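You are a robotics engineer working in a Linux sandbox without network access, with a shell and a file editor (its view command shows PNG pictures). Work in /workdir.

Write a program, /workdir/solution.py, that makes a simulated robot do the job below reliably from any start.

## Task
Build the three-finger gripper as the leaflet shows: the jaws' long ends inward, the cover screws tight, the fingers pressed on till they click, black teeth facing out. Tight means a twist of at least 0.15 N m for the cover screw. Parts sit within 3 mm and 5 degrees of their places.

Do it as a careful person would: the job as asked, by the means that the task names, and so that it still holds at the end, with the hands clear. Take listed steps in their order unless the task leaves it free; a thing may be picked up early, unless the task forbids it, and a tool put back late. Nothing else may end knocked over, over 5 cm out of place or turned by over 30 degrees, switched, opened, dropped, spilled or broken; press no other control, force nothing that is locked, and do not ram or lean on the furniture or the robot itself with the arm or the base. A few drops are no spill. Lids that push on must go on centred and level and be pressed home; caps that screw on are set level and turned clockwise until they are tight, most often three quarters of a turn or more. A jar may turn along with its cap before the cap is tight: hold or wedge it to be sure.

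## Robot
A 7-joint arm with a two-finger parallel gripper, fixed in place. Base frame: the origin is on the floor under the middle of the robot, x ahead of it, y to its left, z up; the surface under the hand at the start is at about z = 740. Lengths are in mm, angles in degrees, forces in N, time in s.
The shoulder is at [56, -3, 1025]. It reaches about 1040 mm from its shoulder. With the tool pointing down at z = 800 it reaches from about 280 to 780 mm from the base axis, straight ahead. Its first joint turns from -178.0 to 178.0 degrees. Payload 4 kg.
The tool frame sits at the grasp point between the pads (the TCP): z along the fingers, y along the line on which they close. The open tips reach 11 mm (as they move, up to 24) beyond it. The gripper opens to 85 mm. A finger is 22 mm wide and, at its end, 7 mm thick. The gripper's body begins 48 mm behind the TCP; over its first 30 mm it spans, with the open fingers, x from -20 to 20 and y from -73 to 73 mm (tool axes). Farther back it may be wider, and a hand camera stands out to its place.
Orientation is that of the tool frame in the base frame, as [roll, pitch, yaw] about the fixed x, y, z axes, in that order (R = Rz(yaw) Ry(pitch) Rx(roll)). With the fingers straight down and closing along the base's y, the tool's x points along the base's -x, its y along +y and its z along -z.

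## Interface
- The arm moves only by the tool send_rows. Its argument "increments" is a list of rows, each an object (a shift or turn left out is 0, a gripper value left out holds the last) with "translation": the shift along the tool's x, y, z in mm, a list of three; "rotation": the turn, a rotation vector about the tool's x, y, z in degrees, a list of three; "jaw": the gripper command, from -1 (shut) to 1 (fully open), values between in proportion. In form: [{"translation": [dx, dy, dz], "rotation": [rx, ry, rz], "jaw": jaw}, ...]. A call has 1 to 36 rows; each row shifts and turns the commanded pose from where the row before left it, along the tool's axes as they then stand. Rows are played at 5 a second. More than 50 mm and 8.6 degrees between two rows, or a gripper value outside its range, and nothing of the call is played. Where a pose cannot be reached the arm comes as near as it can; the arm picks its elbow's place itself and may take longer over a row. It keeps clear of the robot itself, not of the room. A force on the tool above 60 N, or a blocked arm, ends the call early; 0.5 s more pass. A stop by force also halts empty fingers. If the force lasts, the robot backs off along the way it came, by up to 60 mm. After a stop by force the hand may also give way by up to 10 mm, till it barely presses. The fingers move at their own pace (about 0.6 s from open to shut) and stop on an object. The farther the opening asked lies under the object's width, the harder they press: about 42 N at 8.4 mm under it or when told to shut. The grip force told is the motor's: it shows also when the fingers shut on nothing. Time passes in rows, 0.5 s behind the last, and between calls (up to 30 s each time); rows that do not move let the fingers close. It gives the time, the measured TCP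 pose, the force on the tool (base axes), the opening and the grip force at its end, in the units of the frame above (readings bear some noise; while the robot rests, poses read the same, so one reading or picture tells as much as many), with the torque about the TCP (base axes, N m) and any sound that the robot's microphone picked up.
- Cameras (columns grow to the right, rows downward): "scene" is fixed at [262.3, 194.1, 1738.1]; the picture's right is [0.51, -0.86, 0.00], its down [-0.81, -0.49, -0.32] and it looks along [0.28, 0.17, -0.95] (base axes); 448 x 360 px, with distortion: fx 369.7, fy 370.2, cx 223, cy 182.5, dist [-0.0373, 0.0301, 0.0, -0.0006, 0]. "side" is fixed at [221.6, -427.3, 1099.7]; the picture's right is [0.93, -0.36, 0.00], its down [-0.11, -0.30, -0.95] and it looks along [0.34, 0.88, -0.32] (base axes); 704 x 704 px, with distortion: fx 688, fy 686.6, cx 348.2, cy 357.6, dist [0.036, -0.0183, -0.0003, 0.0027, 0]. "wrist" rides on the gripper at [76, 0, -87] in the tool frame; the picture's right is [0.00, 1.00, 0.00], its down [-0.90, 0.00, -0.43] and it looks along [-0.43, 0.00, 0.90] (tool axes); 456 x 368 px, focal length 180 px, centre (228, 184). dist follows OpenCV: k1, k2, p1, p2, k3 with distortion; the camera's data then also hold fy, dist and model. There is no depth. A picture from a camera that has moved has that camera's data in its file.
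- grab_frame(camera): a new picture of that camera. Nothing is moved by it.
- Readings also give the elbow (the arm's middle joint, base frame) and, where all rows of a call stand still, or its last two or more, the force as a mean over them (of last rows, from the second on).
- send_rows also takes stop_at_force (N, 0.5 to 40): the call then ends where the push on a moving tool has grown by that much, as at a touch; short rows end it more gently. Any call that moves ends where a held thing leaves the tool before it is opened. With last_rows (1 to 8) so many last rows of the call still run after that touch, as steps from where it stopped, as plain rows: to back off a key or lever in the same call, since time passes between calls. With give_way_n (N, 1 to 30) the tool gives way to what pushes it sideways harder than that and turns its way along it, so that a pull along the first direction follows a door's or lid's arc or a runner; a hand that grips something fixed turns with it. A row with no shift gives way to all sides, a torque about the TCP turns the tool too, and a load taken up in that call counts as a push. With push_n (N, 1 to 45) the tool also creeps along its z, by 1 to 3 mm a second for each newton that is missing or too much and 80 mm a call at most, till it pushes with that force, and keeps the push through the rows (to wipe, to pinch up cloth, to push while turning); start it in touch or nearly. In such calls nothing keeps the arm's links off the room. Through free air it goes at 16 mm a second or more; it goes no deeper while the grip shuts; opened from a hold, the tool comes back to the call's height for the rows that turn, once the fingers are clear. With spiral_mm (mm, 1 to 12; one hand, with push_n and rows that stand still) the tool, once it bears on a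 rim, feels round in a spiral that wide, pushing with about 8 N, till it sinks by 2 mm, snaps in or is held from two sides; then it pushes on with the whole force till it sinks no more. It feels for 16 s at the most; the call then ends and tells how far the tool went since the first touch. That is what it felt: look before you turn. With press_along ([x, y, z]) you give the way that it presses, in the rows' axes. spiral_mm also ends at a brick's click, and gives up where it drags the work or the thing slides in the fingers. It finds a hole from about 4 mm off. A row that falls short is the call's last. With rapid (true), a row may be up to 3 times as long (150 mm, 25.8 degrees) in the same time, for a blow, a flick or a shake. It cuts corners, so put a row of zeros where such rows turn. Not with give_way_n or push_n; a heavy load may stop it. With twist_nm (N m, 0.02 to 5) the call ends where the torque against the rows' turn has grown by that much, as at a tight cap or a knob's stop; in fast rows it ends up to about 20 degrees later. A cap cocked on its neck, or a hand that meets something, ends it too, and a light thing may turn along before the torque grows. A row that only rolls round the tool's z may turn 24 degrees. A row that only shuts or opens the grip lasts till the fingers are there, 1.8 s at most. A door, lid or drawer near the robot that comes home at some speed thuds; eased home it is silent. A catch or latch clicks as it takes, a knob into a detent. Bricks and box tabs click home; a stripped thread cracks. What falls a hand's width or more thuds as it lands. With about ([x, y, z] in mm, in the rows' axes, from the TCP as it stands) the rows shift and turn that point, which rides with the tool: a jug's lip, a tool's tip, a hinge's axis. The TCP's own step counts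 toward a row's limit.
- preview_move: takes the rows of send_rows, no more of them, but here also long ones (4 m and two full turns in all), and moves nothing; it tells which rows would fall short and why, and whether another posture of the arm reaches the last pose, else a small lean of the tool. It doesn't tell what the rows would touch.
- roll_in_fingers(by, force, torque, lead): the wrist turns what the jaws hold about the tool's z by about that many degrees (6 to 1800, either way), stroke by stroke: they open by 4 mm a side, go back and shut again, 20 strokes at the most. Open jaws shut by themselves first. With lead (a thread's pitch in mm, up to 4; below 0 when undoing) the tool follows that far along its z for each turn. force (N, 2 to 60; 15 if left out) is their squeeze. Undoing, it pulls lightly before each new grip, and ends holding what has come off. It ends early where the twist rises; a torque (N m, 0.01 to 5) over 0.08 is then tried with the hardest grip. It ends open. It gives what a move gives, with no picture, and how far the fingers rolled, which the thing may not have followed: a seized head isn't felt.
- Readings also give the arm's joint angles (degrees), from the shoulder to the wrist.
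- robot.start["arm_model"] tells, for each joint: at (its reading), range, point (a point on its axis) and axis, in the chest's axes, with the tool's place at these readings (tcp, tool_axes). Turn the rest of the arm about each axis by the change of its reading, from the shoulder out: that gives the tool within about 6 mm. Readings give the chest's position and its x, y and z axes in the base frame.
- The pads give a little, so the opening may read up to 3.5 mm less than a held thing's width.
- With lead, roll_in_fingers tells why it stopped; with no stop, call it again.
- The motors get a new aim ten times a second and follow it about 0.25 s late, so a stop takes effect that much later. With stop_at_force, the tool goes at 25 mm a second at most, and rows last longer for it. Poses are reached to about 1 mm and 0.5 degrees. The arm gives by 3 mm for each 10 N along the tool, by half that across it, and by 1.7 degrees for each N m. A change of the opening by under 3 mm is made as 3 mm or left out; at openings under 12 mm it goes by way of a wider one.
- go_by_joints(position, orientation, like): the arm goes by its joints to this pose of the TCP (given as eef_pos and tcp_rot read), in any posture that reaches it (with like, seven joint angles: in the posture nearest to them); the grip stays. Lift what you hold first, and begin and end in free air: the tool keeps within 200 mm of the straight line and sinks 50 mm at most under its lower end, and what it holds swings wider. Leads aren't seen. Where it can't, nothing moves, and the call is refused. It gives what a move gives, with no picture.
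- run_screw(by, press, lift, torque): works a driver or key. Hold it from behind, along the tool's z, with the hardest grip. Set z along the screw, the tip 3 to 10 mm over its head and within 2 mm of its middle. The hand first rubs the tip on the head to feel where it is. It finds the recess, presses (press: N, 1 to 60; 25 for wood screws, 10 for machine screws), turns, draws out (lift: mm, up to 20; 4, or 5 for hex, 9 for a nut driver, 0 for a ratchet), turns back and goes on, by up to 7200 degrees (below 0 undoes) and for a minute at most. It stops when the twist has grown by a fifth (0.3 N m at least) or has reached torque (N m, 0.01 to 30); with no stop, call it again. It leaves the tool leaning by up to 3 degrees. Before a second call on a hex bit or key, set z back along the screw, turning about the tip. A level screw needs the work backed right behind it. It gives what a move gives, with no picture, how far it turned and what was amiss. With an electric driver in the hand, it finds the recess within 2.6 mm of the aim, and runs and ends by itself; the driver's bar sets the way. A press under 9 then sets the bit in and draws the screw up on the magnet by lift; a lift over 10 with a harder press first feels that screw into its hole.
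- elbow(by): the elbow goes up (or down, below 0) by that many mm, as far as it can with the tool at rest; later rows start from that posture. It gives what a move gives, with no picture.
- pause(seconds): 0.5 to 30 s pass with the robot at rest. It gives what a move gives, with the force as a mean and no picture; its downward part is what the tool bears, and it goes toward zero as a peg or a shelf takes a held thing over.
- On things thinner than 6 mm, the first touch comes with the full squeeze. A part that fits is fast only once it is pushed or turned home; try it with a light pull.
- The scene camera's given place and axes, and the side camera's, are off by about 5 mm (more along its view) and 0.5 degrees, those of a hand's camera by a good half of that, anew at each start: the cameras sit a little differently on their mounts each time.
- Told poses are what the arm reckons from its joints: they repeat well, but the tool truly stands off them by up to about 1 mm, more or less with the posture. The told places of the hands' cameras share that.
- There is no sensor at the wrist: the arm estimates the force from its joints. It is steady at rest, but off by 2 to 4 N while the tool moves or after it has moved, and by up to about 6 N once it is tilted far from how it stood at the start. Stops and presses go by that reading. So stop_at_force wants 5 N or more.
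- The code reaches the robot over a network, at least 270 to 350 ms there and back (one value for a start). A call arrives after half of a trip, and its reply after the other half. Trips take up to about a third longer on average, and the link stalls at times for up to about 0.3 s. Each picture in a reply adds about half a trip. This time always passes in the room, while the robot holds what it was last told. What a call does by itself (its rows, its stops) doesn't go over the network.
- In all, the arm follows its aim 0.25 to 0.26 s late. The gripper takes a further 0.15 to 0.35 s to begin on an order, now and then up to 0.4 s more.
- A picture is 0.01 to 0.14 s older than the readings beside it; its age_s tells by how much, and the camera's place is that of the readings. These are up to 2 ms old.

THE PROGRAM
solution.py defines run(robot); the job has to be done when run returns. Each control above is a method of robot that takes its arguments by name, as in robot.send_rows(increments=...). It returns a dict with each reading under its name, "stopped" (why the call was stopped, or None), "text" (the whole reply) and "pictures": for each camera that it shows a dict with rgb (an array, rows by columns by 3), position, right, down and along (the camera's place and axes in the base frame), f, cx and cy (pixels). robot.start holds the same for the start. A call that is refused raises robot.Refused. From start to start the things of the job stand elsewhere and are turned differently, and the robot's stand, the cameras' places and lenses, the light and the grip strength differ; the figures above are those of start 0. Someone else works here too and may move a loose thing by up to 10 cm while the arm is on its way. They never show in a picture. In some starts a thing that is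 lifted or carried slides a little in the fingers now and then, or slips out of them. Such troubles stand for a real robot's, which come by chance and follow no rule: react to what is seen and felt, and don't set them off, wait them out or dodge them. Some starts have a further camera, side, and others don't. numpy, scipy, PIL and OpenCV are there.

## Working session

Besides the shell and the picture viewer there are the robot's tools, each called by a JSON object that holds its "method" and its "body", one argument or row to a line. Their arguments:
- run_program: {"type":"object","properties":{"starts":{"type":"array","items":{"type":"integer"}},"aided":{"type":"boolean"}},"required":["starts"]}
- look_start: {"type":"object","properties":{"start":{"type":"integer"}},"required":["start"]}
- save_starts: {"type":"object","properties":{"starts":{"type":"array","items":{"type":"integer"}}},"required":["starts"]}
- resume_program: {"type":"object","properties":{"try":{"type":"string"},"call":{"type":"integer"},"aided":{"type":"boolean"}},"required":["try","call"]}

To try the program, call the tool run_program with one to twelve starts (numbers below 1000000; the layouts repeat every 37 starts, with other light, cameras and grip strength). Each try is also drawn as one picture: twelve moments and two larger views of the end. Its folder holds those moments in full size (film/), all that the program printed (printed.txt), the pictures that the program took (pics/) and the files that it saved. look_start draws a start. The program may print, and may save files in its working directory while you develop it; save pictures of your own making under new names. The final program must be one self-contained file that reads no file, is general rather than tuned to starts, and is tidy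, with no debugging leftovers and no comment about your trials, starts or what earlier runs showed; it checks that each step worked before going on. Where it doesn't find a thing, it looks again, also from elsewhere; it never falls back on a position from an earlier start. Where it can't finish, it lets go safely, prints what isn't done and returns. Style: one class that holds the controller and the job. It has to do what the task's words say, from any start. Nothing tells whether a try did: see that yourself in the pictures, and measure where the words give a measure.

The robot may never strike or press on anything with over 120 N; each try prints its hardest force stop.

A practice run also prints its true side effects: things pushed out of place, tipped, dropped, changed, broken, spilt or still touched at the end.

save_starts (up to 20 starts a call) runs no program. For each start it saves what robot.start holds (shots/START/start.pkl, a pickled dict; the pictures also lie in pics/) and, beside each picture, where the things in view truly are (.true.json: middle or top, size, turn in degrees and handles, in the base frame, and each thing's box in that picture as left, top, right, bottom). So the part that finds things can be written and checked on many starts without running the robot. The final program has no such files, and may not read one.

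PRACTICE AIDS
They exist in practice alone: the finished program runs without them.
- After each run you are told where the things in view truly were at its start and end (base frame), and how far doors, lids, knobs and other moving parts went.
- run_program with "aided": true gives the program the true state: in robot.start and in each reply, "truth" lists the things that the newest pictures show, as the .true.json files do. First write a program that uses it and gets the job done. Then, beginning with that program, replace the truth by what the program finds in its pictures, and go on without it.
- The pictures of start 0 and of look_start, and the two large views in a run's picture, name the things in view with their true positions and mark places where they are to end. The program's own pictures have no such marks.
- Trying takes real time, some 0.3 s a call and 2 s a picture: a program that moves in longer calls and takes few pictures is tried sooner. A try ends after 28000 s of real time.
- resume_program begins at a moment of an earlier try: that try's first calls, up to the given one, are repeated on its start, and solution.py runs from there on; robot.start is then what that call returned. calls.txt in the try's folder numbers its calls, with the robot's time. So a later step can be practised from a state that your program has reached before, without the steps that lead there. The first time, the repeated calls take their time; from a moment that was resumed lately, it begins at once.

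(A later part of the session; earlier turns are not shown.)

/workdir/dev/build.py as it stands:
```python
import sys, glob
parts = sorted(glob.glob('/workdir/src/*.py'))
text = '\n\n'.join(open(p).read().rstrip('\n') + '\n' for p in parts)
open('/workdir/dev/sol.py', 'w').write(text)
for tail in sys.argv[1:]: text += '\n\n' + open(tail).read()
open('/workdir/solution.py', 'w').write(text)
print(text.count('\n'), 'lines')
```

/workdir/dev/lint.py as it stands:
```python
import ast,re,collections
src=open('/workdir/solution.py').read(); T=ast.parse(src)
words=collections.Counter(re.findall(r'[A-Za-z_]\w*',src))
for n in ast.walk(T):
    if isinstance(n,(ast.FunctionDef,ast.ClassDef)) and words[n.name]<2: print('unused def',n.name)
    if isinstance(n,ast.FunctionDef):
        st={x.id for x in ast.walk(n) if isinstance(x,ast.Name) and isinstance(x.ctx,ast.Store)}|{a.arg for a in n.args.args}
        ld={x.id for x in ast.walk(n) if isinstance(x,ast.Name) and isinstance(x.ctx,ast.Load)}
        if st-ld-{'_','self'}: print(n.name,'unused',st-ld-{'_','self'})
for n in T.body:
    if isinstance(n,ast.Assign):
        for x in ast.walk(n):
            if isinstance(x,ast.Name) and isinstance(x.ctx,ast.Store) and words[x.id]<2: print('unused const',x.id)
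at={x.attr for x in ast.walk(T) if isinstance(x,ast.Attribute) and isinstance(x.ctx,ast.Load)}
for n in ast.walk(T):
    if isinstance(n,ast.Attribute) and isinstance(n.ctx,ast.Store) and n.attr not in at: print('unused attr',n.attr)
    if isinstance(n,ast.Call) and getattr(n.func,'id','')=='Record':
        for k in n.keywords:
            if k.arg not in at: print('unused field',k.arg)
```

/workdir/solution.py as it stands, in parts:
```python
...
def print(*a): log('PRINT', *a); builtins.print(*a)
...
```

```bash
cd /workdir/dev; grep -v '^   #' ../runs/045_start120/log.txt | grep -v '  look' | grep -v 'observe' | cut -c1-230 | head -70; echo NEW; cat /tmp/o7new.txt; echo OLD; cat /tmp/o7old.txt
```

```text
  refit screw [0. 0. 0. 0.] sup 0.00 len 0
  refit screw [0. 0. 0. 0.] sup 0.00 len 0
SURVEY housing [575.2 200.1 740. ] 0.01226625649604235 mount [-1.1  1.3  0.3] [-0.3 -0.2 -0.1] rack [ 125.1 -193.6   -0. ]
    finger@[699.  251.8 750.5] y-79 tilt93 0.83 310
    finger@[ 627.7 -168.9  750.5] y-63 tilt93 0.88 432
    jaw@[473.6 -22.2 757. ] y-77 tilt0 0.85 443
    jaw@[482.2  64.2 757. ] y-145 tilt0 0.89 463
    finger@[600.2 -60.4 750.5] y-11 tilt93 0.84 520
    cover@[617.4 507.9 750. ] y80 tilt0 0.83 540
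SEAT jaw False 0.45 0.75 len 394 [-0.3 -1.4  0.4 -0.3 -0.5  0.1]
PRINT Setback: a jaw may not sit right.
EXAMINE jaw [557.5 169.4 815. ]
  stray [554.2 166.1 818. ] jaw@[557.  168.3 814.7] y60 tilt4 0.73
EXAMINED jaw@[557.  168.3 814.7] y60 tilt4 0.73 true [557.0, 168.0, 816.0] y60.0 tilt4 err[ 0.   0.3 -1.3]
  refit jaw [-0.1 -0.7  0.  -0. ] sup 0.82 len 207
PICK jaw@[556.9 167.5 814.7] y60 tilt4 score 0.69 standing price 5.3 w12/24/24 pick [ 17.3 587.3 839.1  42.6  -3.6  -0.9] place [ 42.  556.6 781.8   3.   -0.    0. ] true [557.0, 168.0, 816.0] y60.0 tilt4 err[-0.1 -0.5 -1.3]
  grip pick sup 0.41 shift [-0.   0.1  0.4] turn [ 0. -0.  0.] jaw@[556.8 167.7 814.8] y60 tilt4 true [557.0, 168.0, 816.0] y60.0 tilt4 err[-0.2 -0.3 -1.2]
SET DOWN
  grip check sup 0.75 0.81 0.79 0.22 0.27 0.26 shift [-0.2  0.1 -0. ] turn [-0. -0.  0.] jaw@[409.3 366.6 799.9] y45 tilt1 true [410.0, 367.0, 801.0] y45.0 tilt0 err[-0.7 -0.4 -1.1]
PICK jaw@[408.4 369.4 757. ] y45 tilt0 score 0.86 seated price 0.1 w12/24/24 pick [ 42.2 557.3 781.8   2.6  -0.    0. ] place [ 18.  648.8 839.9 -17.9   0.    0. ] true [408.0, 370.0, 757.0] y45.0 tilt0 err[ 0.4 -0.6  0. ]
  grip pick sup 0.61 shift [-0.4  0.5 -0. ] turn [-0.  0.  0.] jaw@[408.3 368.9 757.1] y45 tilt0 true [408.0, 370.0, 757.0] y45.0 tilt0 err[ 0.3 -1.1  0.1]
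INSERT jaw [617.2 200.1 798. ] tool [617.6 200.6 839.8]
  grip check sup 0.64 0.74 0.74 0.60 0.23 0.22 shift [0.2 0.1 0.5] turn [-0.   0.4  0. ] jaw@[610.5 200.2 869.2] y-0 tilt0 true [610.0, 201.0, 869.0] y0.0 tilt0 err[ 0.5 -0.8  0.2]
  refit housing [-0.1 -0.5  0.   0.1] sup 0.68 len 1055
SEAT jaw True 0.83 0.48 len 426 [ 0.2 -0.1 -0.3  0.1 -0.  -0. ]
  refit screw [0. 0. 0. 0.] sup 0.00 len 0
  refit screw [0. 0. 0. 0.] sup 0.00 len 0
  refit screw [0. 0. 0. 0.] sup 0.00 len 0
PICK jaw@[482.5  64.5 757. ] y-145 tilt0 score 0.90 seated price 0.1 w12/24/24 pick [  7.3 480.9 781.8  27.4  -0.    0. ] place [ 16.5 577.8 839.8  43.6   0.   -0. ] true [482.0, 65.0, 757.0] y-145.0 tilt0 err[ 0.5 -0.5  0. ]
  grip pick sup 0.68 shift [ 0.7  0.  -0.3] turn [-0.  0. -0.] jaw@[483.4  64.3 757.2] y-145 tilt0 true [483.0, 64.0, 757.0] y-145.0 tilt0 err[0.4 0.3 0.2]
INSERT jaw [554.2 163.7 798. ] tool [553.8 163.1 839.5]
  grip check sup 0.69 0.79 0.43 0.34 0.18 0.12 shift [-0.5 -0.  -0.2] turn [ 0.   0.7 -0. ] jaw@[557.2 169.2 869.3] y-120 tilt1 true [557.0, 169.0, 869.0] y-120.0 tilt0 err[0.2 0.2 0.3]
  refit housing [-0.2  0.2 -0.1 -0. ] sup 0.75 len 1236
SEAT jaw True 0.80 0.51 len 425 [ 0.2  0.  -0.7 -0.1  0.2 -0.1]
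SEAT jaw True 0.80 0.52 len 372 [-0.7 -0.1 -0.5  0.   0.   0.2]
PICK jaw@[474.2 -23.2 757. ] y-77 tilt0 score 0.87 seated price 0.8 w12/24/24 pick [ -3.6 476.6 781.8 -73.   -0.    0. ] place [ 23.1 602.5 839.8  96.9  -0.   -0. ] true [474.0, -23.0, 757.0] y-77.0 tilt0 err[ 0.2 -0.2  0. ]
  grip pick sup 0.48 shift [ 0.4 -0.2 -0.1] turn [ 0.  0. -0.] jaw@[474.6 -23.5 757.4] y-77 tilt0 true [474.0, -23.0, 757.0] y-77.0 tilt0 err[ 0.6 -0.5  0.4]
INSERT jaw [554.2 236.4 798. ] tool [554.5 236.1 839.7]
  grip check sup 0.37 0.66 0.40 0.25 0.26 0.26 shift [-0.6  0.  -0.8] turn [-0.  -1.3  0. ] jaw@[557.  230.6 868.7] y120 tilt1 true [557.0, 231.0, 868.0] y120.0 tilt0 err[ 0.  -0.4  0.7]
  refit housing [-0.3  0.1  0.   0. ] sup 0.67 len 1062
SEAT jaw True 0.80 0.49 len 424 [ 0.2 -0.2 -0.7  0.   0.2 -0.1]
SEAT jaw True 0.79 0.50 len 372 [-0.6 -0.2 -0.4  0.   0.   0.3]
SEAT jaw True 0.79 0.49 len 393 [ 0.1 -0.  -0.4  0.3 -0.1  0.6]
PICK cover@[617.9 507.6 750. ] y80 tilt0 score 0.83 seated price 3.8 w30/42/38 pick [ 39.5 796.5 772.9 -19.3  10.    0. ] place [ 19.  606.4 844.9  41.   10.   -0. ] true [617.0, 508.0, 750.0] y-130.0 tilt0 err[ 0.9 -0.4  0. ]
  grip pick sup 0.76 shift [ 0.4  0.2 -0.4] turn [ 0.   0.  -0.2] cover@[617.9 507.2 750. ] y-160 tilt0 true [617.0, 507.0, 750.0] y-130.0 tilt0 err[ 0.9  0.2 -0. ]
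INSERT cover [575.2 200.  812. ] tool [573.1 197.  844.5]
  grip check sup 0.69 0.71 0.71 0.58 0.38 0.25 shift [-0.4  0.1 -0. ] turn [ 0.  -0.  -0.1] cover@[574.1 199.9 860.1] y-120 tilt0 true [574.0, 200.0, 860.0] y-90.0 tilt1 err[ 0.1 -0.1  0.1]
  refit housing [ 0.  0.  0. -0.] sup 0.84 len 360
SEAT cover True 0.73 0.52 len 1782 [-0.7 -0.1 -0.1 -0.1  0.2 -0.2]
PRINT Gave up: end of test.
RECOVER
PRINT Not done: 3 screw not fitted, 3 finger not fitted, 3 screw not tight.
NEW
100 1113103 min 0.80 46s
101 1113103 min 0.68 51s
102 1113103 min 0.70 40s
103 1113103 min 0.77 50s
104 1113103 min 0.73 50s
105 1113103 min 0.74 44s
106 1113103 min 0.75 46s
107 1113103 min 0.68 51s
108 1113103 min 0.66 35s
109 1113103 min 0.63 37s
110 1113103 min 0.71 45s
111 1113103 min 0.82 47s
112 1113103 min 0.70 43s
113 1113103 min 0.72 33s
114 1113103 min 0.68 46s
115 1113103 min 0.72 32s
116 1113103 min 0.77 59s
117 1113103 min 0.80 51s
118 1113103 min 0.83 40s
119 1113103 min 0.75 51s
120 1113103 min 0.75 39s
121 1113103 min 0.78 46s
122 1113103 min 0.80 50s
123 1113103 min 0.64 48s
OLD
100 1113103 min 0.80 21s
101 1113103 min 0.59 23s
102 1113103 min 0.70 20s
103 1113103 min 0.77 23s
104 1113103 min 0.73 25s
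105 1113103 min 0.74 21s
106 0114103 min 0.65 24s
107 1123103 min 0.59 27s
108 1113103 min 0.59 18s
109 1123103 min 0.57 18s
110 1123103 min 0.50 22s
111 1113103 min 0.79 20s
112 1113103 min 0.70 19s
113 1113103 min 0.69 17s
114 1113103 min 0.68 20s
115 1113103 min 0.58 15s
116 1113103 min 0.75 24s
117 1113103 min 0.80 20s
118 1113103 min 0.82 17s
119 1113103 min 0.75 22s
120 1113103 min 0.75 17s
121 1113103 min 0.80 22s
122 1113103 min 0.80 21s
123 1113103 min 0.58 23s
```

```bash
cd /workdir/dev; python3 build.py; python3 lint.py; cp ../solution.py solution_046.py; tail -12 ../solution.py; head -30 ../solution.py
```

```text
1774 lines
unused def __init__
            try:
                step()
            except RuntimeError as reason:
                print(f'Gave up: {reason}.')
        missing = [f'{self.wanting(kind)} {kind.name} not fitted' for kind in ORDER if self.wanting(kind)]
        missing += ['the last part not checked'] * (not self.checked())
        missing += [f'{SCREW.count - len(self.tight)} screw not tight'] * (len(self.tight) < SCREW.count)
        print('Not done: ' + ', '.join(missing) + '.' if missing else 'The gripper is built.')


def run(robot):
    GripperBuilder(robot).run()
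"""Builds the three-finger gripper from the parts on the bench.

The parts are found by fitting their shapes to the pictures of the hand's camera, and are put on in the leaflet's
order. Lengths are in mm and angles in degrees; a pose is a 4 x 4 matrix in the base frame.
"""
from functools import lru_cache
from types import SimpleNamespace as Record

import cv2
import numpy as np
from scipy import ndimage
from scipy.spatial.transform import Rotation


# ---------------------------------------------------------------- poses

def turn(vector):
    """Rotation matrix of a rotation vector in degrees."""
    return cv2.Rodrigues(np.radians(np.asarray(vector, float)))[0]


def turn_vector(matrix):
    return Rotation.from_matrix(matrix[:3, :3]).as_rotvec(degrees=True)


def pose(position=(0, 0, 0), rotation=(0, 0, 0)):
    """4 x 4 pose from a position and a rotation vector or matrix."""
    result = np.eye(4)
    result[:3, :3] = turn(rotation) if np.ndim(rotation) == 1 else rotation
    result[:3, 3] = position
```

{"method": "run_program", "body": {
  "starts": [124,125,126,127,128,129,130,131,132,133,134,135]
}}

```text
start 124: the program ran to its end; ended at 1795 s after 876 calls; force stops 0; side effects: none; picture: runs/046_start124/film.png
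truly, at the start (base frame, mm): gripper piston middle [414.0, 348.0, 772.0], turned -98.0 degrees; bronze gland ring middle [449.0, 237.0, 744.0], turned 91.0 degrees; wedge cone middle [529.0, 420.0, 747.0], turned 170.0 degrees; gripper cover middle [683.0, 404.0, 750.0], turned -131.0 degrees; base jaw middle [533.0, -195.0, 757.0], turned 99.0 degrees; base jaw middle [514.0, 143.0, 757.0], turned 82.0 degrees; base jaw middle [621.0, 72.0, 757.0], turned -125.0 degrees; gripper finger middle [536.0, -27.0, 750.0], turned -73.0 degrees; cover screw middle [750.0, 42.0, 773.0], turned -90.0 degrees; gripper finger middle [720.0, 127.0, 750.0], turned 177.0 degrees; cover screw middle [750.0, 6.0, 773.0], turned -90.0 degrees; gripper finger middle [716.0, -46.0, 750.0], turned 45.0 degrees; cover screw middle [750.0, -30.0, 773.0], turned -90.0 degrees; yellow t-handle hex key middle [750.0, -92.0, 800.0], turned -180.0 degrees
truly, at the end (base frame, mm): gripper piston middle [625.0, 200.0, 804.0], turned -128.0 degrees; bronze gland ring middle [625.0, 200.0, 794.0], turned 109.0 degrees; wedge cone middle [625.0, 201.0, 804.0], turned -173.0 degrees; gripper cover middle [625.0, 200.0, 822.0], turned -91.0 degrees; base jaw middle [608.0, 231.0, 815.0], turned 120.0 degrees; base jaw middle [661.0, 200.0, 815.0], turned 0.0 degrees; base jaw middle [608.0, 170.0, 815.0], turned -120.0 degrees; gripper finger middle [667.0, 200.0, 846.0], turned 0.0 degrees; cover screw middle [647.0, 238.0, 815.0], turned -61.0 degrees; gripper finger middle [604.0, 236.0, 846.0], turned 120.0 degrees; cover screw middle [581.0, 200.0, 815.0], turned -60.0 degrees; gripper finger middle [605.0, 165.0, 846.0], turned -120.0 degrees; cover screw middle [647.0, 162.0, 815.0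], turned -15.0 degrees; yellow t-handle hex key middle [750.0, -92.0, 800.0], turned -180.0 degrees; gripper leaflet middle [954.0, 192.0, 873.0], turned -94.0 degrees
Setback: the part slipped out of the fingers.
The gripper is built.

start 125: the program ran to its end; ended at 1818 s after 921 calls; force stops 0; side effects: none; picture: runs/046_start125/film.png
truly, at the start (base frame, mm): gripper piston middle [604.0, -13.0, 772.0], turned 24.0 degrees; bronze gland ring middle [667.0, 216.0, 744.0], turned -55.0 degrees; wedge cone middle [552.0, 231.0, 747.0], turned 10.0 degrees; gripper cover middle [514.0, 425.0, 750.0], turned 25.0 degrees; base jaw middle [462.0, 30.0, 757.0], turned -151.0 degrees; base jaw middle [710.0, 46.0, 757.0], turned -92.0 degrees; base jaw middle [608.0, -85.0, 757.0], turned -138.0 degrees; gripper finger middle [749.0, 322.0, 750.0], turned 39.0 degrees; cover screw middle [700.0, -58.0, 773.0], turned -90.0 degrees; gripper finger middle [662.0, -276.0, 750.0], turned 18.0 degrees; cover screw middle [700.0, -94.0, 773.0], turned -90.0 degrees; gripper finger middle [439.0, -92.0, 750.0], turned 91.0 degrees; cover screw middle [700.0, -130.0, 773.0], turned -90.0 degrees; yellow t-handle hex key middle [700.0, -192.0, 800.0], turned -180.0 degrees
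truly, at the end (base frame, mm): gripper piston middle [575.0, 100.0, 804.0], turned 38.0 degrees; wedge cone middle [575.0, 101.0, 804.0], turned 39.0 degrees; gripper cover middle [575.0, 101.0, 822.0], turned 30.0 degrees; base jaw middle [558.0, 69.0, 815.0], turned -120.0 degrees; base jaw middle [611.0, 101.0, 815.0], turned 0.0 degrees; base jaw middle [558.0, 131.0, 815.0], turned 120.0 degrees; gripper finger middle [554.0, 137.0, 846.0], turned 120.0 degrees; cover screw middle [597.0, 138.0, 815.0], turned -44.0 degrees; gripper finger middle [617.0, 101.0, 846.0], turned 0.0 degrees; cover screw middle [531.0, 100.0, 815.0], turned -48.0 degrees; gripper finger middle [554.0, 64.0, 846.0], turned -120.0 degrees; cover screw middle [597.0, 62.0, 815.0], turned -59.0 degrees; yellow t-handle hex key middle [700.0, -192.0, 800.0], turned -180.0 degrees; gripper leaflet middle [898.0, 34.0, 873.0], turned -93.0 degrees
Setback: a screw does not come down tight.
The gripper is built.

start 126: the program ran to its end; ended at 1878 s after 944 calls; force stops 0; side effects: none; picture: runs/046_start126/film.png
truly, at the start (base frame, mm): gripper piston middle [304.0, 434.0, 772.0], turned -109.0 degrees; bronze gland ring middle [558.0, 391.0, 744.0], turned -155.0 degrees; wedge cone middle [406.0, 217.0, 747.0], turned 54.0 degrees; gripper cover middle [595.0, 640.0, 750.0], turned -38.0 degrees; base jaw middle [509.0, 138.0, 757.0], turned 157.0 degrees; base jaw middle [496.0, -8.0, 757.0], turned 128.0 degrees; base jaw middle [772.0, 87.0, 757.0], turned 78.0 degrees; gripper finger middle [560.0, -86.0, 750.0], turned 18.0 degrees; cover screw middle [700.0, 92.0, 773.0], turned -90.0 degrees; gripper finger middle [606.0, 92.0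, 750.0], turned 45.0 degrees; cover screw middle [700.0, 56.0, 773.0], turned -90.0 degrees; gripper finger middle [660.0, 17.0, 750.0], turned 70.0 degrees; cover screw middle [700.0, 20.0, 773.0], turned -90.0 degrees
truly, at the end (base frame, mm): gripper piston middle [575.0, 250.0, 804.0], turned -139.0 degrees; bronze gland ring middle [575.0, 250.0, 794.0], turned -127.0 degrees; wedge cone middle [575.0, 250.0, 804.0], turned 83.0 degrees; gripper cover middle [576.0, 250.0, 822.0], turned -90.0 degrees; base jaw middle [558.0, 220.0, 815.0], turned -120.0 degrees; base jaw middle [557.0, 282.0, 815.0], turned 120.0 degrees; base jaw middle [611.0, 251.0, 815.0], turned 0.0 degrees; gripper finger middle [617.0, 251.0, 846.0], turned 0.0 degrees; cover screw middle [597.0, 288.0, 815.0], turned -52.0 degrees; gripper finger middle [554.0, 287.0, 846.0], turned 120.0 degrees; cover screw middle [531.0, 250.0, 815.0], turned -47.0 degrees; gripper finger middle [555.0, 214.0, 846.0], turned -120.0 degrees; cover screw middle [597.0, 212.0, 815.0], turned -21.0 degrees; yellow t-handle hex key middle [700.0, -42.0, 800.0], turned -180.0 degrees; gripper leaflet middle [878.0, 350.0, 873.0], turned -95.0 degrees
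Setback: a screw does not come down tight.
The gripper is built.

start 127: the program ran to its end; ended at 1644 s after 817 calls; force stops 0; side effects: none; picture: runs/046_start127/film.png
truly, at the start (base frame, mm): gripper piston middle [594.0, 188.0, 772.0], turned 135.0 degrees; bronze gland ring middle [473.0, 433.0, 744.0], turned 81.0 degrees; wedge cone middle [725.0, 388.0, 747.0], turned 147.0 degrees; gripper cover middle [611.0, 518.0, 750.0], turned -4.0 degrees; base jaw middle [389.0, 108.0, 757.0], turned -108.0 degrees; base jaw middle [508.0, -14.0, 757.0], turned -92.0 degrees; base jaw middle [492.0, 64.0, 757.0], turned 66.0 degrees; gripper finger middle [856.0, 94.0, 750.0], turned -85.0 degrees; cover screw middle [700.0, 142.0, 773.0], turned -90.0 degrees; gripper finger middle [487.0, 135.0, 750.0], turned -6.0 degrees; cover screw middle [700.0, 106.0, 773.0], turned -90.0 degrees; gripper finger middle [476.0, 233.0, 750.0], turned 37.0 degrees; cover screw middle [700.0, 70.0, 773.0], turned -90.0 degrees
truly, at the end (base frame, mm): gripper piston middle [575.0, 300.0, 804.0], turned 150.0 degrees; bronze gland ring middle [575.0, 300.0, 794.0], turned 112.0 degrees; wedge cone middle [575.0, 300.0, 804.0], turned 143.0 degrees; gripper cover middle [575.0, 300.0, 822.0], turned 29.0 degrees; base jaw middle [557.0, 269.0, 815.0], turned -120.0 degrees; base jaw middle [558.0, 331.0, 815.0], turned 120.0 degrees; base jaw middle [611.0, 300.0, 815.0], turned 0.0 degrees; gripper finger middle [554.0, 263.0, 846.0], turned -120.0 degrees; cover screw middle [597.0, 338.0, 815.0], turned -57.0 degrees; gripper finger middle [617.0, 300.0, 846.0], turned 0.0 degrees; cover screw middle [531.0, 300.0, 815.0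], turned -54.0 degrees; gripper finger middle [555.0, 336.0, 846.0], turned 120.0 degrees; cover screw middle [597.0, 262.0, 815.0], turned -25.0 degrees; yellow t-handle hex key middle [700.0, 8.0, 800.0], turned 180.0 degrees; gripper leaflet middle [909.0, 342.0, 873.0], turned -87.0 degrees
The gripper is built.

start 128: the program ran to its end; ended at 1853 s after 889 calls; force stops 0; side effects: none; picture: runs/046_start128/film.png
truly, at the start (base frame, mm): gripper piston middle [439.0, 372.0, 772.0], turned 60.0 degrees; bronze gland ring middle [673.0, 430.0, 744.0], turned -72.0 degrees; wedge cone middle [501.0, 561.0, 747.0], turned -16.0 degrees; gripper cover middle [626.0, 569.0, 750.0], turned -61.0 degrees; base jaw middle [588.0, 337.0, 757.0], turned -72.0 degrees; base jaw middle [405.0, -1.0, 757.0], turned 13.0 degrees; base jaw middle [504.0, -53.0, 757.0], turned 96.0 degrees; gripper finger middle [778.0, 16.0, 750.0], turned 152.0 degrees; cover screw middle [700.0, 42.0, 773.0], turned -90.0 degrees; gripper finger middle [613.0, 2.0, 750.0], turned 10.0 degrees; cover screw middle [700.0, 6.0, 773.0], turned -90.0 degrees; gripper finger middle [555.0, 100.0, 750.0], turned 144.0 degrees; cover screw middle [700.0, -30.0, 773.0], turned -90.0 degrees
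truly, at the end (base frame, mm): gripper piston middle [575.0, 200.0, 804.0], turned 29.0 degrees; bronze gland ring middle [575.0, 200.0, 794.0], turned -85.0 degrees; wedge cone middle [575.0, 200.0, 804.0], turned -17.0 degrees; gripper cover middle [575.0, 200.0, 822.0], turned -90.0 degrees; base jaw middle [558.0, 231.0, 815.0], turned 120.0 degrees; base jaw middle [611.0, 200.0, 815.0], turned 0.0 degrees; base jaw middle [558.0, 169.0, 815.0], turned -120.0 degrees; gripper finger middle [554.0, 164.0, 846.0], turned -120.0 degrees; cover screw middle [597.0, 238.0, 815.0], turned -46.0 degrees; gripper finger middle [617.0, 200.0, 846.0], turned 0.0 degrees; cover screw middle [531.0, 200.0, 815.0], turned -46.0 degrees; gripper finger middle [554.0, 236.0, 846.0], turned 120.0 degrees; cover screw middle [597.0, 162.0, 815.0], turned -16.0 degrees; yellow t-handle hex key middle [700.0, -92.0, 800.0], turned 180.0 degrees; gripper leaflet middle [889.0, 300.0, 873.0], turned -95.0 degrees
The gripper is built.

start 129: the program ran to its end; ended at 2150 s after 1087 calls; force stops 0; side effects: none; picture: runs/046_start129/film.png
truly, at the start (base frame, mm): gripper piston middle [568.0, 338.0, 772.0], turned 23.0 degrees; bronze gland ring middle [328.0, 342.0, 744.0], turned -67.0 degrees; wedge cone middle [492.0, 413.0, 747.0], turned 143.0 degrees; gripper cover middle [639.0, 493.0, 750.0], turned -101.0 degrees; base jaw middle [566.0, -134.0, 757.0], turned -62.0 degrees; base jaw middle [418.0, 205.0, 757.0], turned 24.0 degrees; base jaw middle [434.0, 47.0, 757.0], turned -132.0 degrees; gripper finger middle [744.0, 107.0, 750.0], turned 110.0 degrees; cover screw middle [700.0, 42.0, 773.0], turned -90.0 degrees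; gripper finger middle [428.0, 313.0, 750.0], turned -120.0 degrees; cover screw middle [700.0, 6.0, 773.0], turned -90.0 degrees; gripper finger middle [565.0, -66.0, 750.0], turned -63.0 degrees; cover screw middle [700.0, -30.0, 773.0], turned -90.0 degrees; yellow t-handle hex key middle [700.0, -92.0, 800.0], turned -180.0 degrees; gripper leaflet middle [901.0, 119.0, 873.0], turned -91.0 degrees
truly, at the end (base frame, mm): gripper piston middle [575.0, 200.0, 804.0], turned 8.0 degrees; bronze gland ring middle [575.0, 200.0, 794.0], turned -67.0 degrees; wedge cone middle [575.0, 201.0, 804.0], turned 138.0 degrees; gripper cover middle [575.0, 200.0, 822.0], turned -90.0 degrees; base jaw middle [557.0, 231.0, 815.0], turned 120.0 degrees; base jaw middle [611.0, 201.0, 815.0], turned 0.0 degrees; base jaw middle [558.0, 170.0, 815.0], turned -120.0 degrees; gripper finger middle [617.0, 201.0, 846.0], turned 0.0 degrees; cover screw middle [597.0, 238.0, 815.0], turned -45.0 degrees; gripper finger middle [555.0, 164.0, 846.0], turned -120.0 degrees; cover screw middle [531.0, 200.0, 815.0], turned -44.0 degrees; gripper finger middle [554.0, 237.0, 846.0], turned 120.0 degrees; cover screw middle [597.0, 162.0, 815.0], turned -15.0 degrees; yellow t-handle hex key middle [700.0, -92.0, 800.0], turned -180.0 degrees; gripper leaflet middle [901.0, 119.0, 873.0], turned -91.0 degrees
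Setback: the part slipped out of the fingers.
Setback: the part slipped out of the fingers.
Setback: the part slipped out of the fingers.
Setback: the part slipped out of the fingers.
Setback: the part slipped out of the fingers.
Setback: the finger has shifted in the fingers.
Setback: the part slipped out of the fingers.
The gripper is built.

start 130: the program ran to its end; ended at 1732 s after 866 calls; force stops 0; side effects: none; picture: runs/046_start130/film.png
truly, at the start (base frame, mm): gripper piston middle [703.0, 404.0, 772.0], turned -5.0 degrees; bronze gland ring middle [413.0, 211.0, 744.0], turned -79.0 degrees; wedge cone middle [408.0, 495.0, 747.0], turned -42.0 degrees; gripper cover middle [652.0, 561.0, 750.0], turned 140.0 degrees; base jaw middle [736.0, 168.0, 757.0], turned 37.0 degrees; base jaw middle [437.0, 150.0, 757.0], turned 164.0 degrees; base jaw middle [473.0, 0.0, 757.0], turned 61.0 degrees; gripper finger middle [577.0, 103.0, 750.0], turned 99.0 degrees; cover screw middle [700.0, 42.0, 773.0], turned -90.0 degrees; gripper finger middle [541.0, -118.0, 750.0], turned 139.0 degrees; cover screw middle [700.0, 6.0, 773.0], turned -90.0 degrees; gripper finger middle [381.0, -93.0, 750.0], turned -22.0 degrees; cover screw middle [700.0, -30.0, 773.0], turned -90.0 degrees
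truly, at the end (base frame, mm): gripper piston middle [575.0, 200.0, 804.0], turned -6.0 degrees; bronze gland ring middle [575.0, 200.0, 794.0], turned -52.0 degrees; wedge cone middle [575.0, 200.0, 804.0], turned -40.0 degrees; gripper cover middle [574.0, 200.0, 822.0], turned 150.0 degrees; base jaw middle [557.0, 230.0, 815.0], turned 120.0 degrees; base jaw middle [557.0, 169.0, 815.0], turned -120.0 degrees; base jaw middle [611.0, 200.0, 815.0], turned 0.0 degrees; gripper finger middle [617.0, 200.0, 846.0], turned 0.0 degrees; cover screw middle [597.0, 238.0, 815.0], turned -55.0 degrees; gripper finger middle [554.0, 164.0, 846.0], turned -120.0 degrees; cover screw middle [531.0, 200.0, 815.0], turned -57.0 degrees; gripper finger middle [554.0, 236.0, 846.0], turned 120.0 degrees; cover screw middle [597.0, 162.0, 815.0], turned -26.0 degrees; yellow t-handle hex key middle [700.0, -92.0, 800.0], turned 180.0 degrees; gripper leaflet middle [907.0, 301.0, 873.0], turned -90.0 degrees
The gripper is built.

start 131: the program ran to its end; ended at 1653 s after 834 calls; force stops 0; side effects: none; picture: runs/046_start131/film.png
truly, at the start (base frame, mm): gripper piston middle [647.0, 486.0, 772.0], turned 22.0 degrees; bronze gland ring middle [684.0, 146.0, 744.0], turned 18.0 degrees; wedge cone middle [609.0, 320.0, 747.0], turned 83.0 degrees; gripper cover middle [744.0, 367.0, 750.0], turned 0.0 degrees; base jaw middle [455.0, 315.0, 757.0], turned 126.0 degrees; base jaw middle [610.0, 57.0, 757.0], turned -54.0 degrees; base jaw middle [424.0, 221.0, 757.0], turned 23.0 degrees; gripper finger middle [743.0, 35.0, 750.0], turned 155.0 degrees; cover screw middle [700.0, 42.0, 773.0], turned -90.0 degrees; gripper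 finger middle [536.0, -33.0, 750.0], turned 77.0 degrees; cover screw middle [700.0, 6.0, 773.0], turned -90.0 degrees; gripper finger middle [650.0, -43.0, 750.0], turned -141.0 degrees; cover screw middle [700.0, -30.0, 773.0], turned -90.0 degrees; yellow t-handle hex key middle [700.0, -92.0, 800.0], turned -180.0 degrees; gripper leaflet middle [920.0, 198.0, 873.0], turned -89.0 degrees
truly, at the end (base frame, mm): gripper piston middle [575.0, 200.0, 804.0], turned -7.0 degrees; bronze gland ring middle [575.0, 200.0, 794.0], turned 49.0 degrees; gripper cover middle [575.0, 200.0, 822.0], turned 30.0 degrees; base jaw middle [558.0, 169.0, 815.0], turned -120.0 degrees; base jaw middle [611.0, 200.0, 815.0], turned 0.0 degrees; base jaw middle [557.0, 231.0, 815.0], turned 120.0 degrees; gripper finger middle [617.0, 200.0, 846.0], turned 0.0 degrees; cover screw middle [597.0, 238.0, 815.0], turned -49.0 degrees; gripper finger middle [554.0, 236.0, 846.0], turned 120.0 degrees; cover screw middle [531.0, 200.0, 815.0], turned -48.0 degrees; gripper finger middle [554.0, 164.0, 846.0], turned -120.0 degrees; cover screw middle [597.0, 162.0, 815.0], turned -19.0 degrees; yellow t-handle hex key middle [700.0, -92.0, 800.0], turned -180.0 degrees; gripper leaflet middle [920.0, 198.0, 873.0], turned -89.0 degrees
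The gripper is built.

start 132: the program ran to its end; ended at 1766 s after 863 calls; force stops 0; side effects: none; picture: runs/046_start132/film.png
truly, at the start (base frame, mm): gripper piston middle [576.0, 455.0, 772.0], turned -124.0 degrees; bronze gland ring middle [720.0, 108.0, 744.0], turned 50.0 degrees; wedge cone middle [466.0, 267.0, 747.0], turned 148.0 degrees; gripper cover middle [729.0, 392.0, 750.0], turned 137.0 degrees; base jaw middle [599.0, -128.0, 757.0], turned -73.0 degrees; base jaw middle [458.0, 97.0, 757.0], turned -48.0 degrees; base jaw middle [466.0, -40.0, 757.0], turned -127.0 degrees; gripper finger middle [637.0, 1.0, 750.0], turned 134.0 degrees; cover screw middle [700.0, -58.0, 773.0], turned -90.0 degrees; gripper finger middle [552.0, -48.0, 750.0], turned -180.0 degrees; cover screw middle [700.0, -94.0, 773.0], turned -90.0 degrees; gripper finger middle [478.0, -202.0, 750.0], turned 112.0 degrees; cover screw middle [700.0, -130.0, 773.0], turned -90.0 degrees; yellow t-handle hex key middle [700.0, -192.0, 800.0], turned -180.0 degrees; gripper leaflet middle [884.0, 64.0, 873.0], turned -86.0 degrees
truly, at the end (base frame, mm): gripper piston middle [575.0, 101.0, 804.0], turned -155.0 degrees; bronze gland ring middle [575.0, 100.0, 794.0], turned 115.0 degrees; wedge cone middle [575.0, 101.0, 804.0], turned 166.0 degrees; gripper cover middle [575.0, 100.0, 822.0], turned 150.0 degrees; base jaw middle [558.0, 131.0, 815.0], turned 120.0 degrees; base jaw middle [611.0, 100.0, 815.0], turned 0.0 degrees; base jaw middle [558.0, 70.0, 815.0], turned -120.0 degrees; gripper finger middle [617.0, 100.0, 846.0], turned 0.0 degrees; cover screw middle [597.0, 138.0, 815.0], turned -51.0 degrees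; gripper finger middle [554.0, 136.0, 846.0], turned 120.0 degrees; cover screw middle [531.0, 100.0, 815.0], turned -49.0 degrees; gripper finger middle [555.0, 65.0, 846.0], turned -120.0 degrees; cover screw middle [597.0, 62.0, 815.0], turned -51.0 degrees; gripper leaflet middle [884.0, 64.0, 873.0], turned -86.0 degrees; yellow t-handle hex key middle [700.0, -192.0, 800.0], turned -180.0 degrees
The gripper is built.

start 133: the program ran to its end; ended at 1742 s after 857 calls; force stops 0; side effects: none; picture: runs/046_start133/film.png
truly, at the start (base frame, mm): gripper piston middle [416.0, 208.0, 772.0], turned -153.0 degrees; bronze gland ring middle [348.0, 497.0, 744.0], turned -45.0 degrees; wedge cone middle [500.0, 534.0, 747.0], turned 156.0 degrees; gripper cover middle [384.0, 677.0, 750.0], turned 52.0 degrees; base jaw middle [634.0, 489.0, 757.0], turned 129.0 degrees; base jaw middle [474.0, 360.0, 757.0], turned 10.0 degrees; base jaw middle [597.0, -78.0, 757.0], turned -143.0 degrees; gripper finger middle [497.0, -103.0, 750.0], turned -29.0 degrees; cover screw middle [700.0, 142.0, 773.0], turned -90.0 degrees; gripper finger middle [551.0, 131.0, 750.0], turned 177.0 degrees; cover screw middle [700.0, 106.0, 773.0], turned -90.0 degrees; gripper finger middle [729.0, 281.0, 750.0], turned -8.0 degrees; cover screw middle [700.0, 70.0, 773.0], turned -90.0 degrees; yellow t-handle hex key middle [700.0, 8.0, 800.0], turned -180.0 degrees
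truly, at the end (base frame, mm): gripper piston middle [575.0, 300.0, 804.0], turned -153.0 degrees; bronze gland ring middle [575.0, 300.0, 794.0], turned -47.0 degrees; wedge cone middle [575.0, 300.0, 804.0], turned 173.0 degrees; gripper cover middle [575.0, 301.0, 822.0], turned 30.0 degrees; base jaw middle [611.0, 301.0, 815.0], turned 0.0 degrees; base jaw middle [558.0, 270.0, 815.0], turned -120.0 degrees; gripper finger middle [554.0, 337.0, 846.0], turned 120.0 degrees; cover screw middle [597.0, 338.0, 815.0], turned -51.0 degrees; gripper finger middle [554.0, 264.0, 846.0], turned -120.0 degrees; cover screw middle [531.0, 300.0, 815.0], turned -50.0 degrees; gripper finger middle [617.0, 301.0, 846.0], turned 0.0 degrees; cover screw middle [597.0, 262.0, 815.0], turned -20.0 degrees; yellow t-handle hex key middle [700.0, 8.0, 800.0], turned -180.0 degrees; gripper leaflet middle [891.0, 273.0, 873.0], turned -88.0 degrees
The gripper is built.

start 134: the program ran to its end; ended at 1765 s after 886 calls; force stops 0; side effects: none; picture: runs/046_start134/film.png
truly, at the start (base frame, mm): gripper piston middle [525.0, -82.0, 772.0], turned -38.0 degrees; bronze gland ring middle [577.0, 208.0, 744.0], turned -66.0 degrees; wedge cone middle [436.0, 414.0, 747.0], turned 98.0 degrees; gripper cover middle [682.0, 419.0, 750.0], turned 93.0 degrees; base jaw middle [679.0, 181.0, 757.0], turned -95.0 degrees; base jaw middle [582.0, 8.0, 757.0], turned 179.0 degrees; base jaw middle [458.0, -228.0, 757.0], turned 50.0 degrees; gripper finger middle [461.0, 180.0, 750.0], turned 123.0 degrees; cover screw middle [700.0, -58.0, 773.0], turned -90.0 degrees; gripper finger middle [732.0, 85.0, 750.0], turned 102.0 degrees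; cover screw middle [700.0, -94.0, 773.0], turned -90.0 degrees; gripper finger middle [649.0, -9.0, 750.0], turned -168.0 degrees; cover screw middle [700.0, -130.0, 773.0], turned -90.0 degrees
truly, at the end (base frame, mm): gripper piston middle [575.0, 100.0, 805.0], turned -8.0 degrees; bronze gland ring middle [575.0, 100.0, 794.0], turned -127.0 degrees; wedge cone middle [575.0, 100.0, 804.0], turned 98.0 degrees; gripper cover middle [574.0, 100.0, 822.0], turned 150.0 degrees; base jaw middle [557.0, 131.0, 815.0], turned 120.0 degrees; base jaw middle [611.0, 101.0, 815.0], turned 0.0 degrees; gripper finger middle [554.0, 64.0, 846.0], turned -119.0 degrees; cover screw middle [597.0, 138.0, 815.0], turned -36.0 degrees; gripper finger middle [553.0, 137.0, 846.0], turned 120.0 degrees; cover screw middle [531.0, 100.0, 815.0], turned -35.0 degrees; gripper finger middle [617.0, 101.0, 846.0], turned 0.0 degrees; cover screw middle [597.0, 62.0, 815.0], turned -68.0 degrees; gripper leaflet middle [880.0, 111.0, 873.0], turned -90.0 degrees; yellow t-handle hex key middle [700.0, -192.0, 800.0], turned -180.0 degrees
Setback: the part slipped out of the fingers.
Setback: the part slipped out of the fingers.
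The gripper is built.

start 135: the program ran to its end; ended at 1871 s after 905 calls; force stops 0; side effects: none; picture: runs/046_start135/film.png
truly, at the start (base frame, mm): gripper piston middle [586.0, 513.0, 772.0], turned 13.0 degrees; bronze gland ring middle [442.0, 226.0, 744.0], turned 96.0 degrees; wedge cone middle [467.0, 562.0, 747.0], turned 67.0 degrees; gripper cover middle [682.0, 349.0, 750.0], turned -75.0 degrees; base jaw middle [726.0, 216.0, 757.0], turned -65.0 degrees; base jaw middle [708.0, 157.0, 757.0], turned -61.0 degrees; base jaw middle [523.0, -270.0, 757.0], turned 4.0 degrees; gripper finger middle [572.0, 51.0, 750.0], turned -75.0 degrees; cover screw middle [700.0, -8.0, 773.0], turned -90.0 degrees; gripper finger middle [432.0, -86.0, 750.0], turned -141.0 degrees; cover screw middle [700.0, -44.0, 773.0], turned -90.0 degrees; gripper finger middle [472.0, 128.0, 750.0], turned -20.0 degrees; cover screw middle [700.0, -80.0, 773.0], turned -90.0 degrees
truly, at the end (base frame, mm): gripper piston middle [575.0, 150.0, 804.0], turned -32.0 degrees; bronze gland ring middle [575.0, 150.0, 794.0], turned 127.0 degrees; wedge cone middle [575.0, 150.0, 804.0], turned 67.0 degrees; gripper cover middle [576.0, 150.0, 822.0], turned -90.0 degrees; base jaw middle [558.0, 120.0, 815.0], turned -120.0 degrees; base jaw middle [611.0, 151.0, 815.0], turned 0.0 degrees; base jaw middle [558.0, 181.0, 815.0], turned 120.0 degrees; gripper finger middle [555.0, 186.0, 846.0], turned 120.0 degrees; cover screw middle [531.0, 150.0, 815.0], turned -56.0 degrees; gripper finger middle [555.0, 114.0, 846.0], turned -120.0 degrees; cover screw middle [597.0, 188.0, 815.0], turned -55.0 degrees; gripper finger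 middle [617.0, 151.0, 846.0], turned 0.0 degrees; cover screw middle [597.0, 112.0, 815.0], turned -27.0 degrees; yellow t-handle hex key middle [700.0, -142.0, 800.0], turned -180.0 degrees; gripper leaflet middle [891.0, 65.0, 873.0], turned -93.0 degrees
The gripper is built.
```

```bash
cd /workdir; grep -n "SCREW_TRAVEL\|SCREW_HOME" src/*.py | head; for s in 124 125 126 127 132 134; do echo == $s; awk '$4=="grab_frame"{ if ($1-p>30) print p, "->", $1, "gap", $1-p, "t", $2; p=$1 }' runs/046_start$s/calls.txt; done
```

```text
src/30_parts.py:5:SCREW_HOME, SCREW_TRAVEL = 64.0, 7.0
src/30_parts.py:95:    seats=[raised(hole, SCREW_HOME + SCREW_TRAVEL) for hole in HOLES], entry=7, slack=4.5)
src/70_job.py:588:        home = make_thing(SCREW, shifted(screw.frame, (0, 0, TABLE + SCREW_HOME - screw.frame[2, 3])))
src/70_job.py:601:        screw.frame = raised(home.frame, np.clip(height, 0, SCREW_TRAVEL))
== 124
337 -> 442 gap 105 t 887.0
442 -> 539 gap 97 t 1078.4
539 -> 651 gap 112 t 1298.1
== 125
339 -> 444 gap 105 t 886.2
444 -> 574 gap 130 t 1124.8
574 -> 607 gap 33 t 1188.9
607 -> 711 gap 104 t 1385.3
== 126
363 -> 493 gap 130 t 971.0
493 -> 550 gap 57 t 1079.3
550 -> 655 gap 105 t 1274.5
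655 -> 759 gap 104 t 1485.3
== 127
341 -> 446 gap 105 t 894.1
446 -> 551 gap 105 t 1093.5
551 -> 655 gap 104 t 1298.3
== 132
366 -> 471 gap 105 t 951.2
471 -> 576 gap 105 t 1150.9
576 -> 680 gap 104 t 1355.1
== 134
389 -> 494 gap 105 t 988.6
494 -> 599 gap 105 t 1182.3
599 -> 703 gap 104 t 1384.0
```

View /workdir/runs/046_start125/film.png

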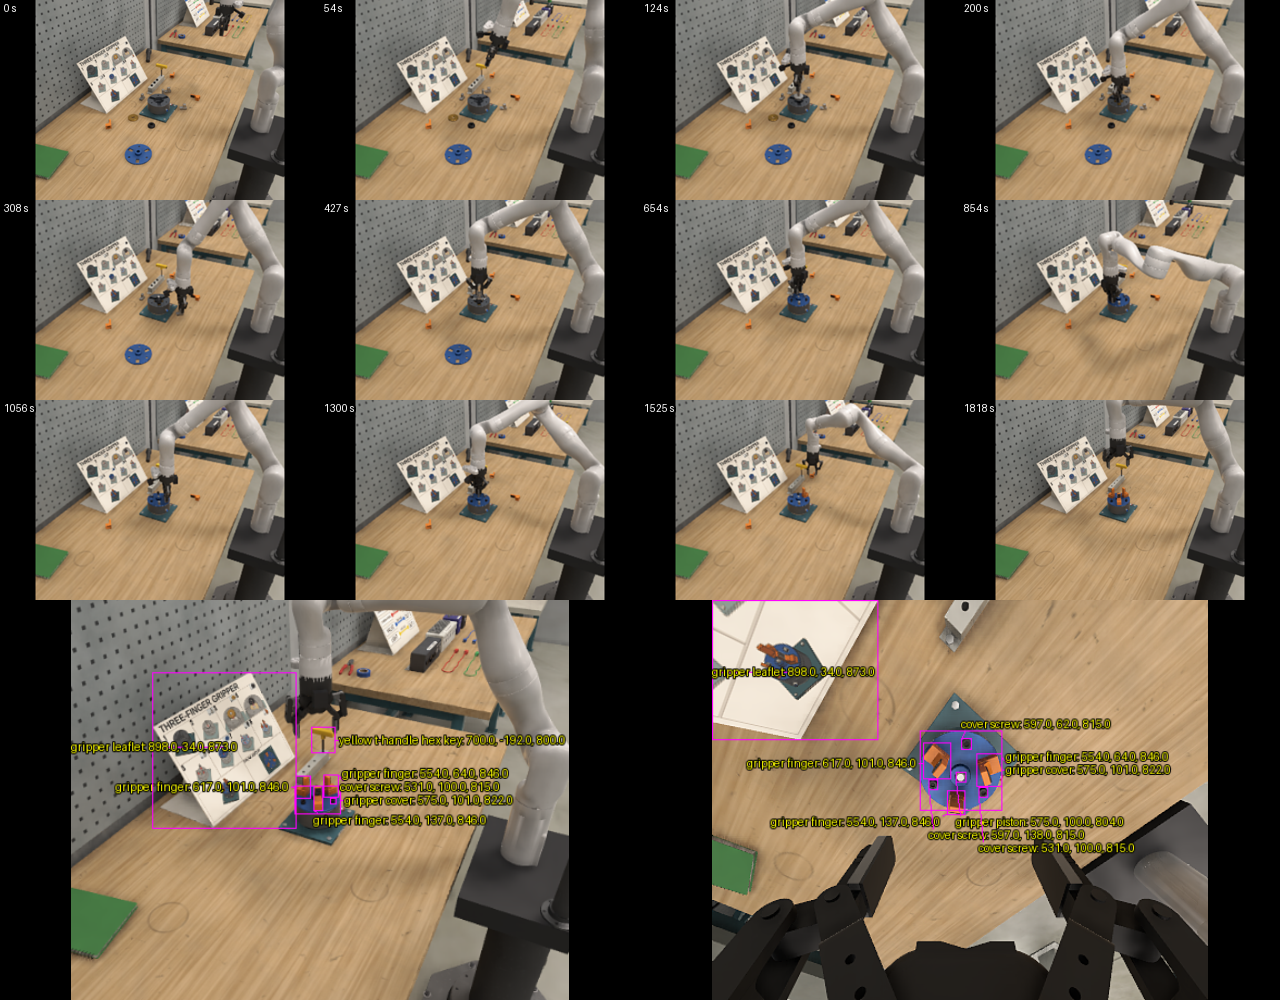

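```bash
cd /workdir; ls; sed -n 362,372p runs/046_start126/calls.txt; sed -n 443,452p runs/046_start125/calls.txt
```

```text
dev
pics
runs
shots
solution.py
src
start0
view
362 721.6 s send_rows
363 721.9 s grab_frame
364 723.9 s send_rows
365 725.5 s send_rows
366 727.1 s send_rows
367 728.8 s send_rows
368 731.0 s send_rows
369 732.3 s send_rows
370 734.0 s send_rows
371 735.6 s send_rows
372 738.1 s send_rows
443 885.9 s send_rows
444 886.2 s grab_frame
445 888.2 s send_rows
446 890.1 s send_rows
447 891.9 s send_rows
448 893.7 s send_rows
449 895.1 s send_rows
450 896.5 s send_rows
451 898.0 s send_rows
452 899.6 s send_rows
```

```bash
cd /workdir
cat > dev/strokes.py <<'E'
import numpy as np
def run(robot):
    def screws():
        T = robot.grab_frame(camera='wrist').get('truth') or []
        return [(t['centre'], t['yaw'], t['tilt']) for t in T if 'screw' in t['name']]
    r = robot.send_rows(increments=[{}]); p = np.array(r['eef_pos']); print(p, screws())
    def mine(): return [s for s in screws() if np.hypot(*(np.array(s[0]) - p)[:2]) < 15]
    jaw = lambda w: [{'jaw': 2 * w / 85 - 1}, {}]
    for i in range(19):
        W = [robot.send_rows(increments=jaw(0))['grip_width']]
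        for k in range(5):
            r = robot.send_rows(increments=[{'rotation': [0, 0, 24]}] * 2); W.append(r['grip_width'])
        robot.send_rows(increments=jaw(21)); robot.send_rows(increments=[{'rotation': [0, 0, -24]}] * 10)
        print(i, W, r['gripper_force'], r['ft_force'], mine())
E
cp dev/strokes.py solution.py
```

```text
(no output)
```

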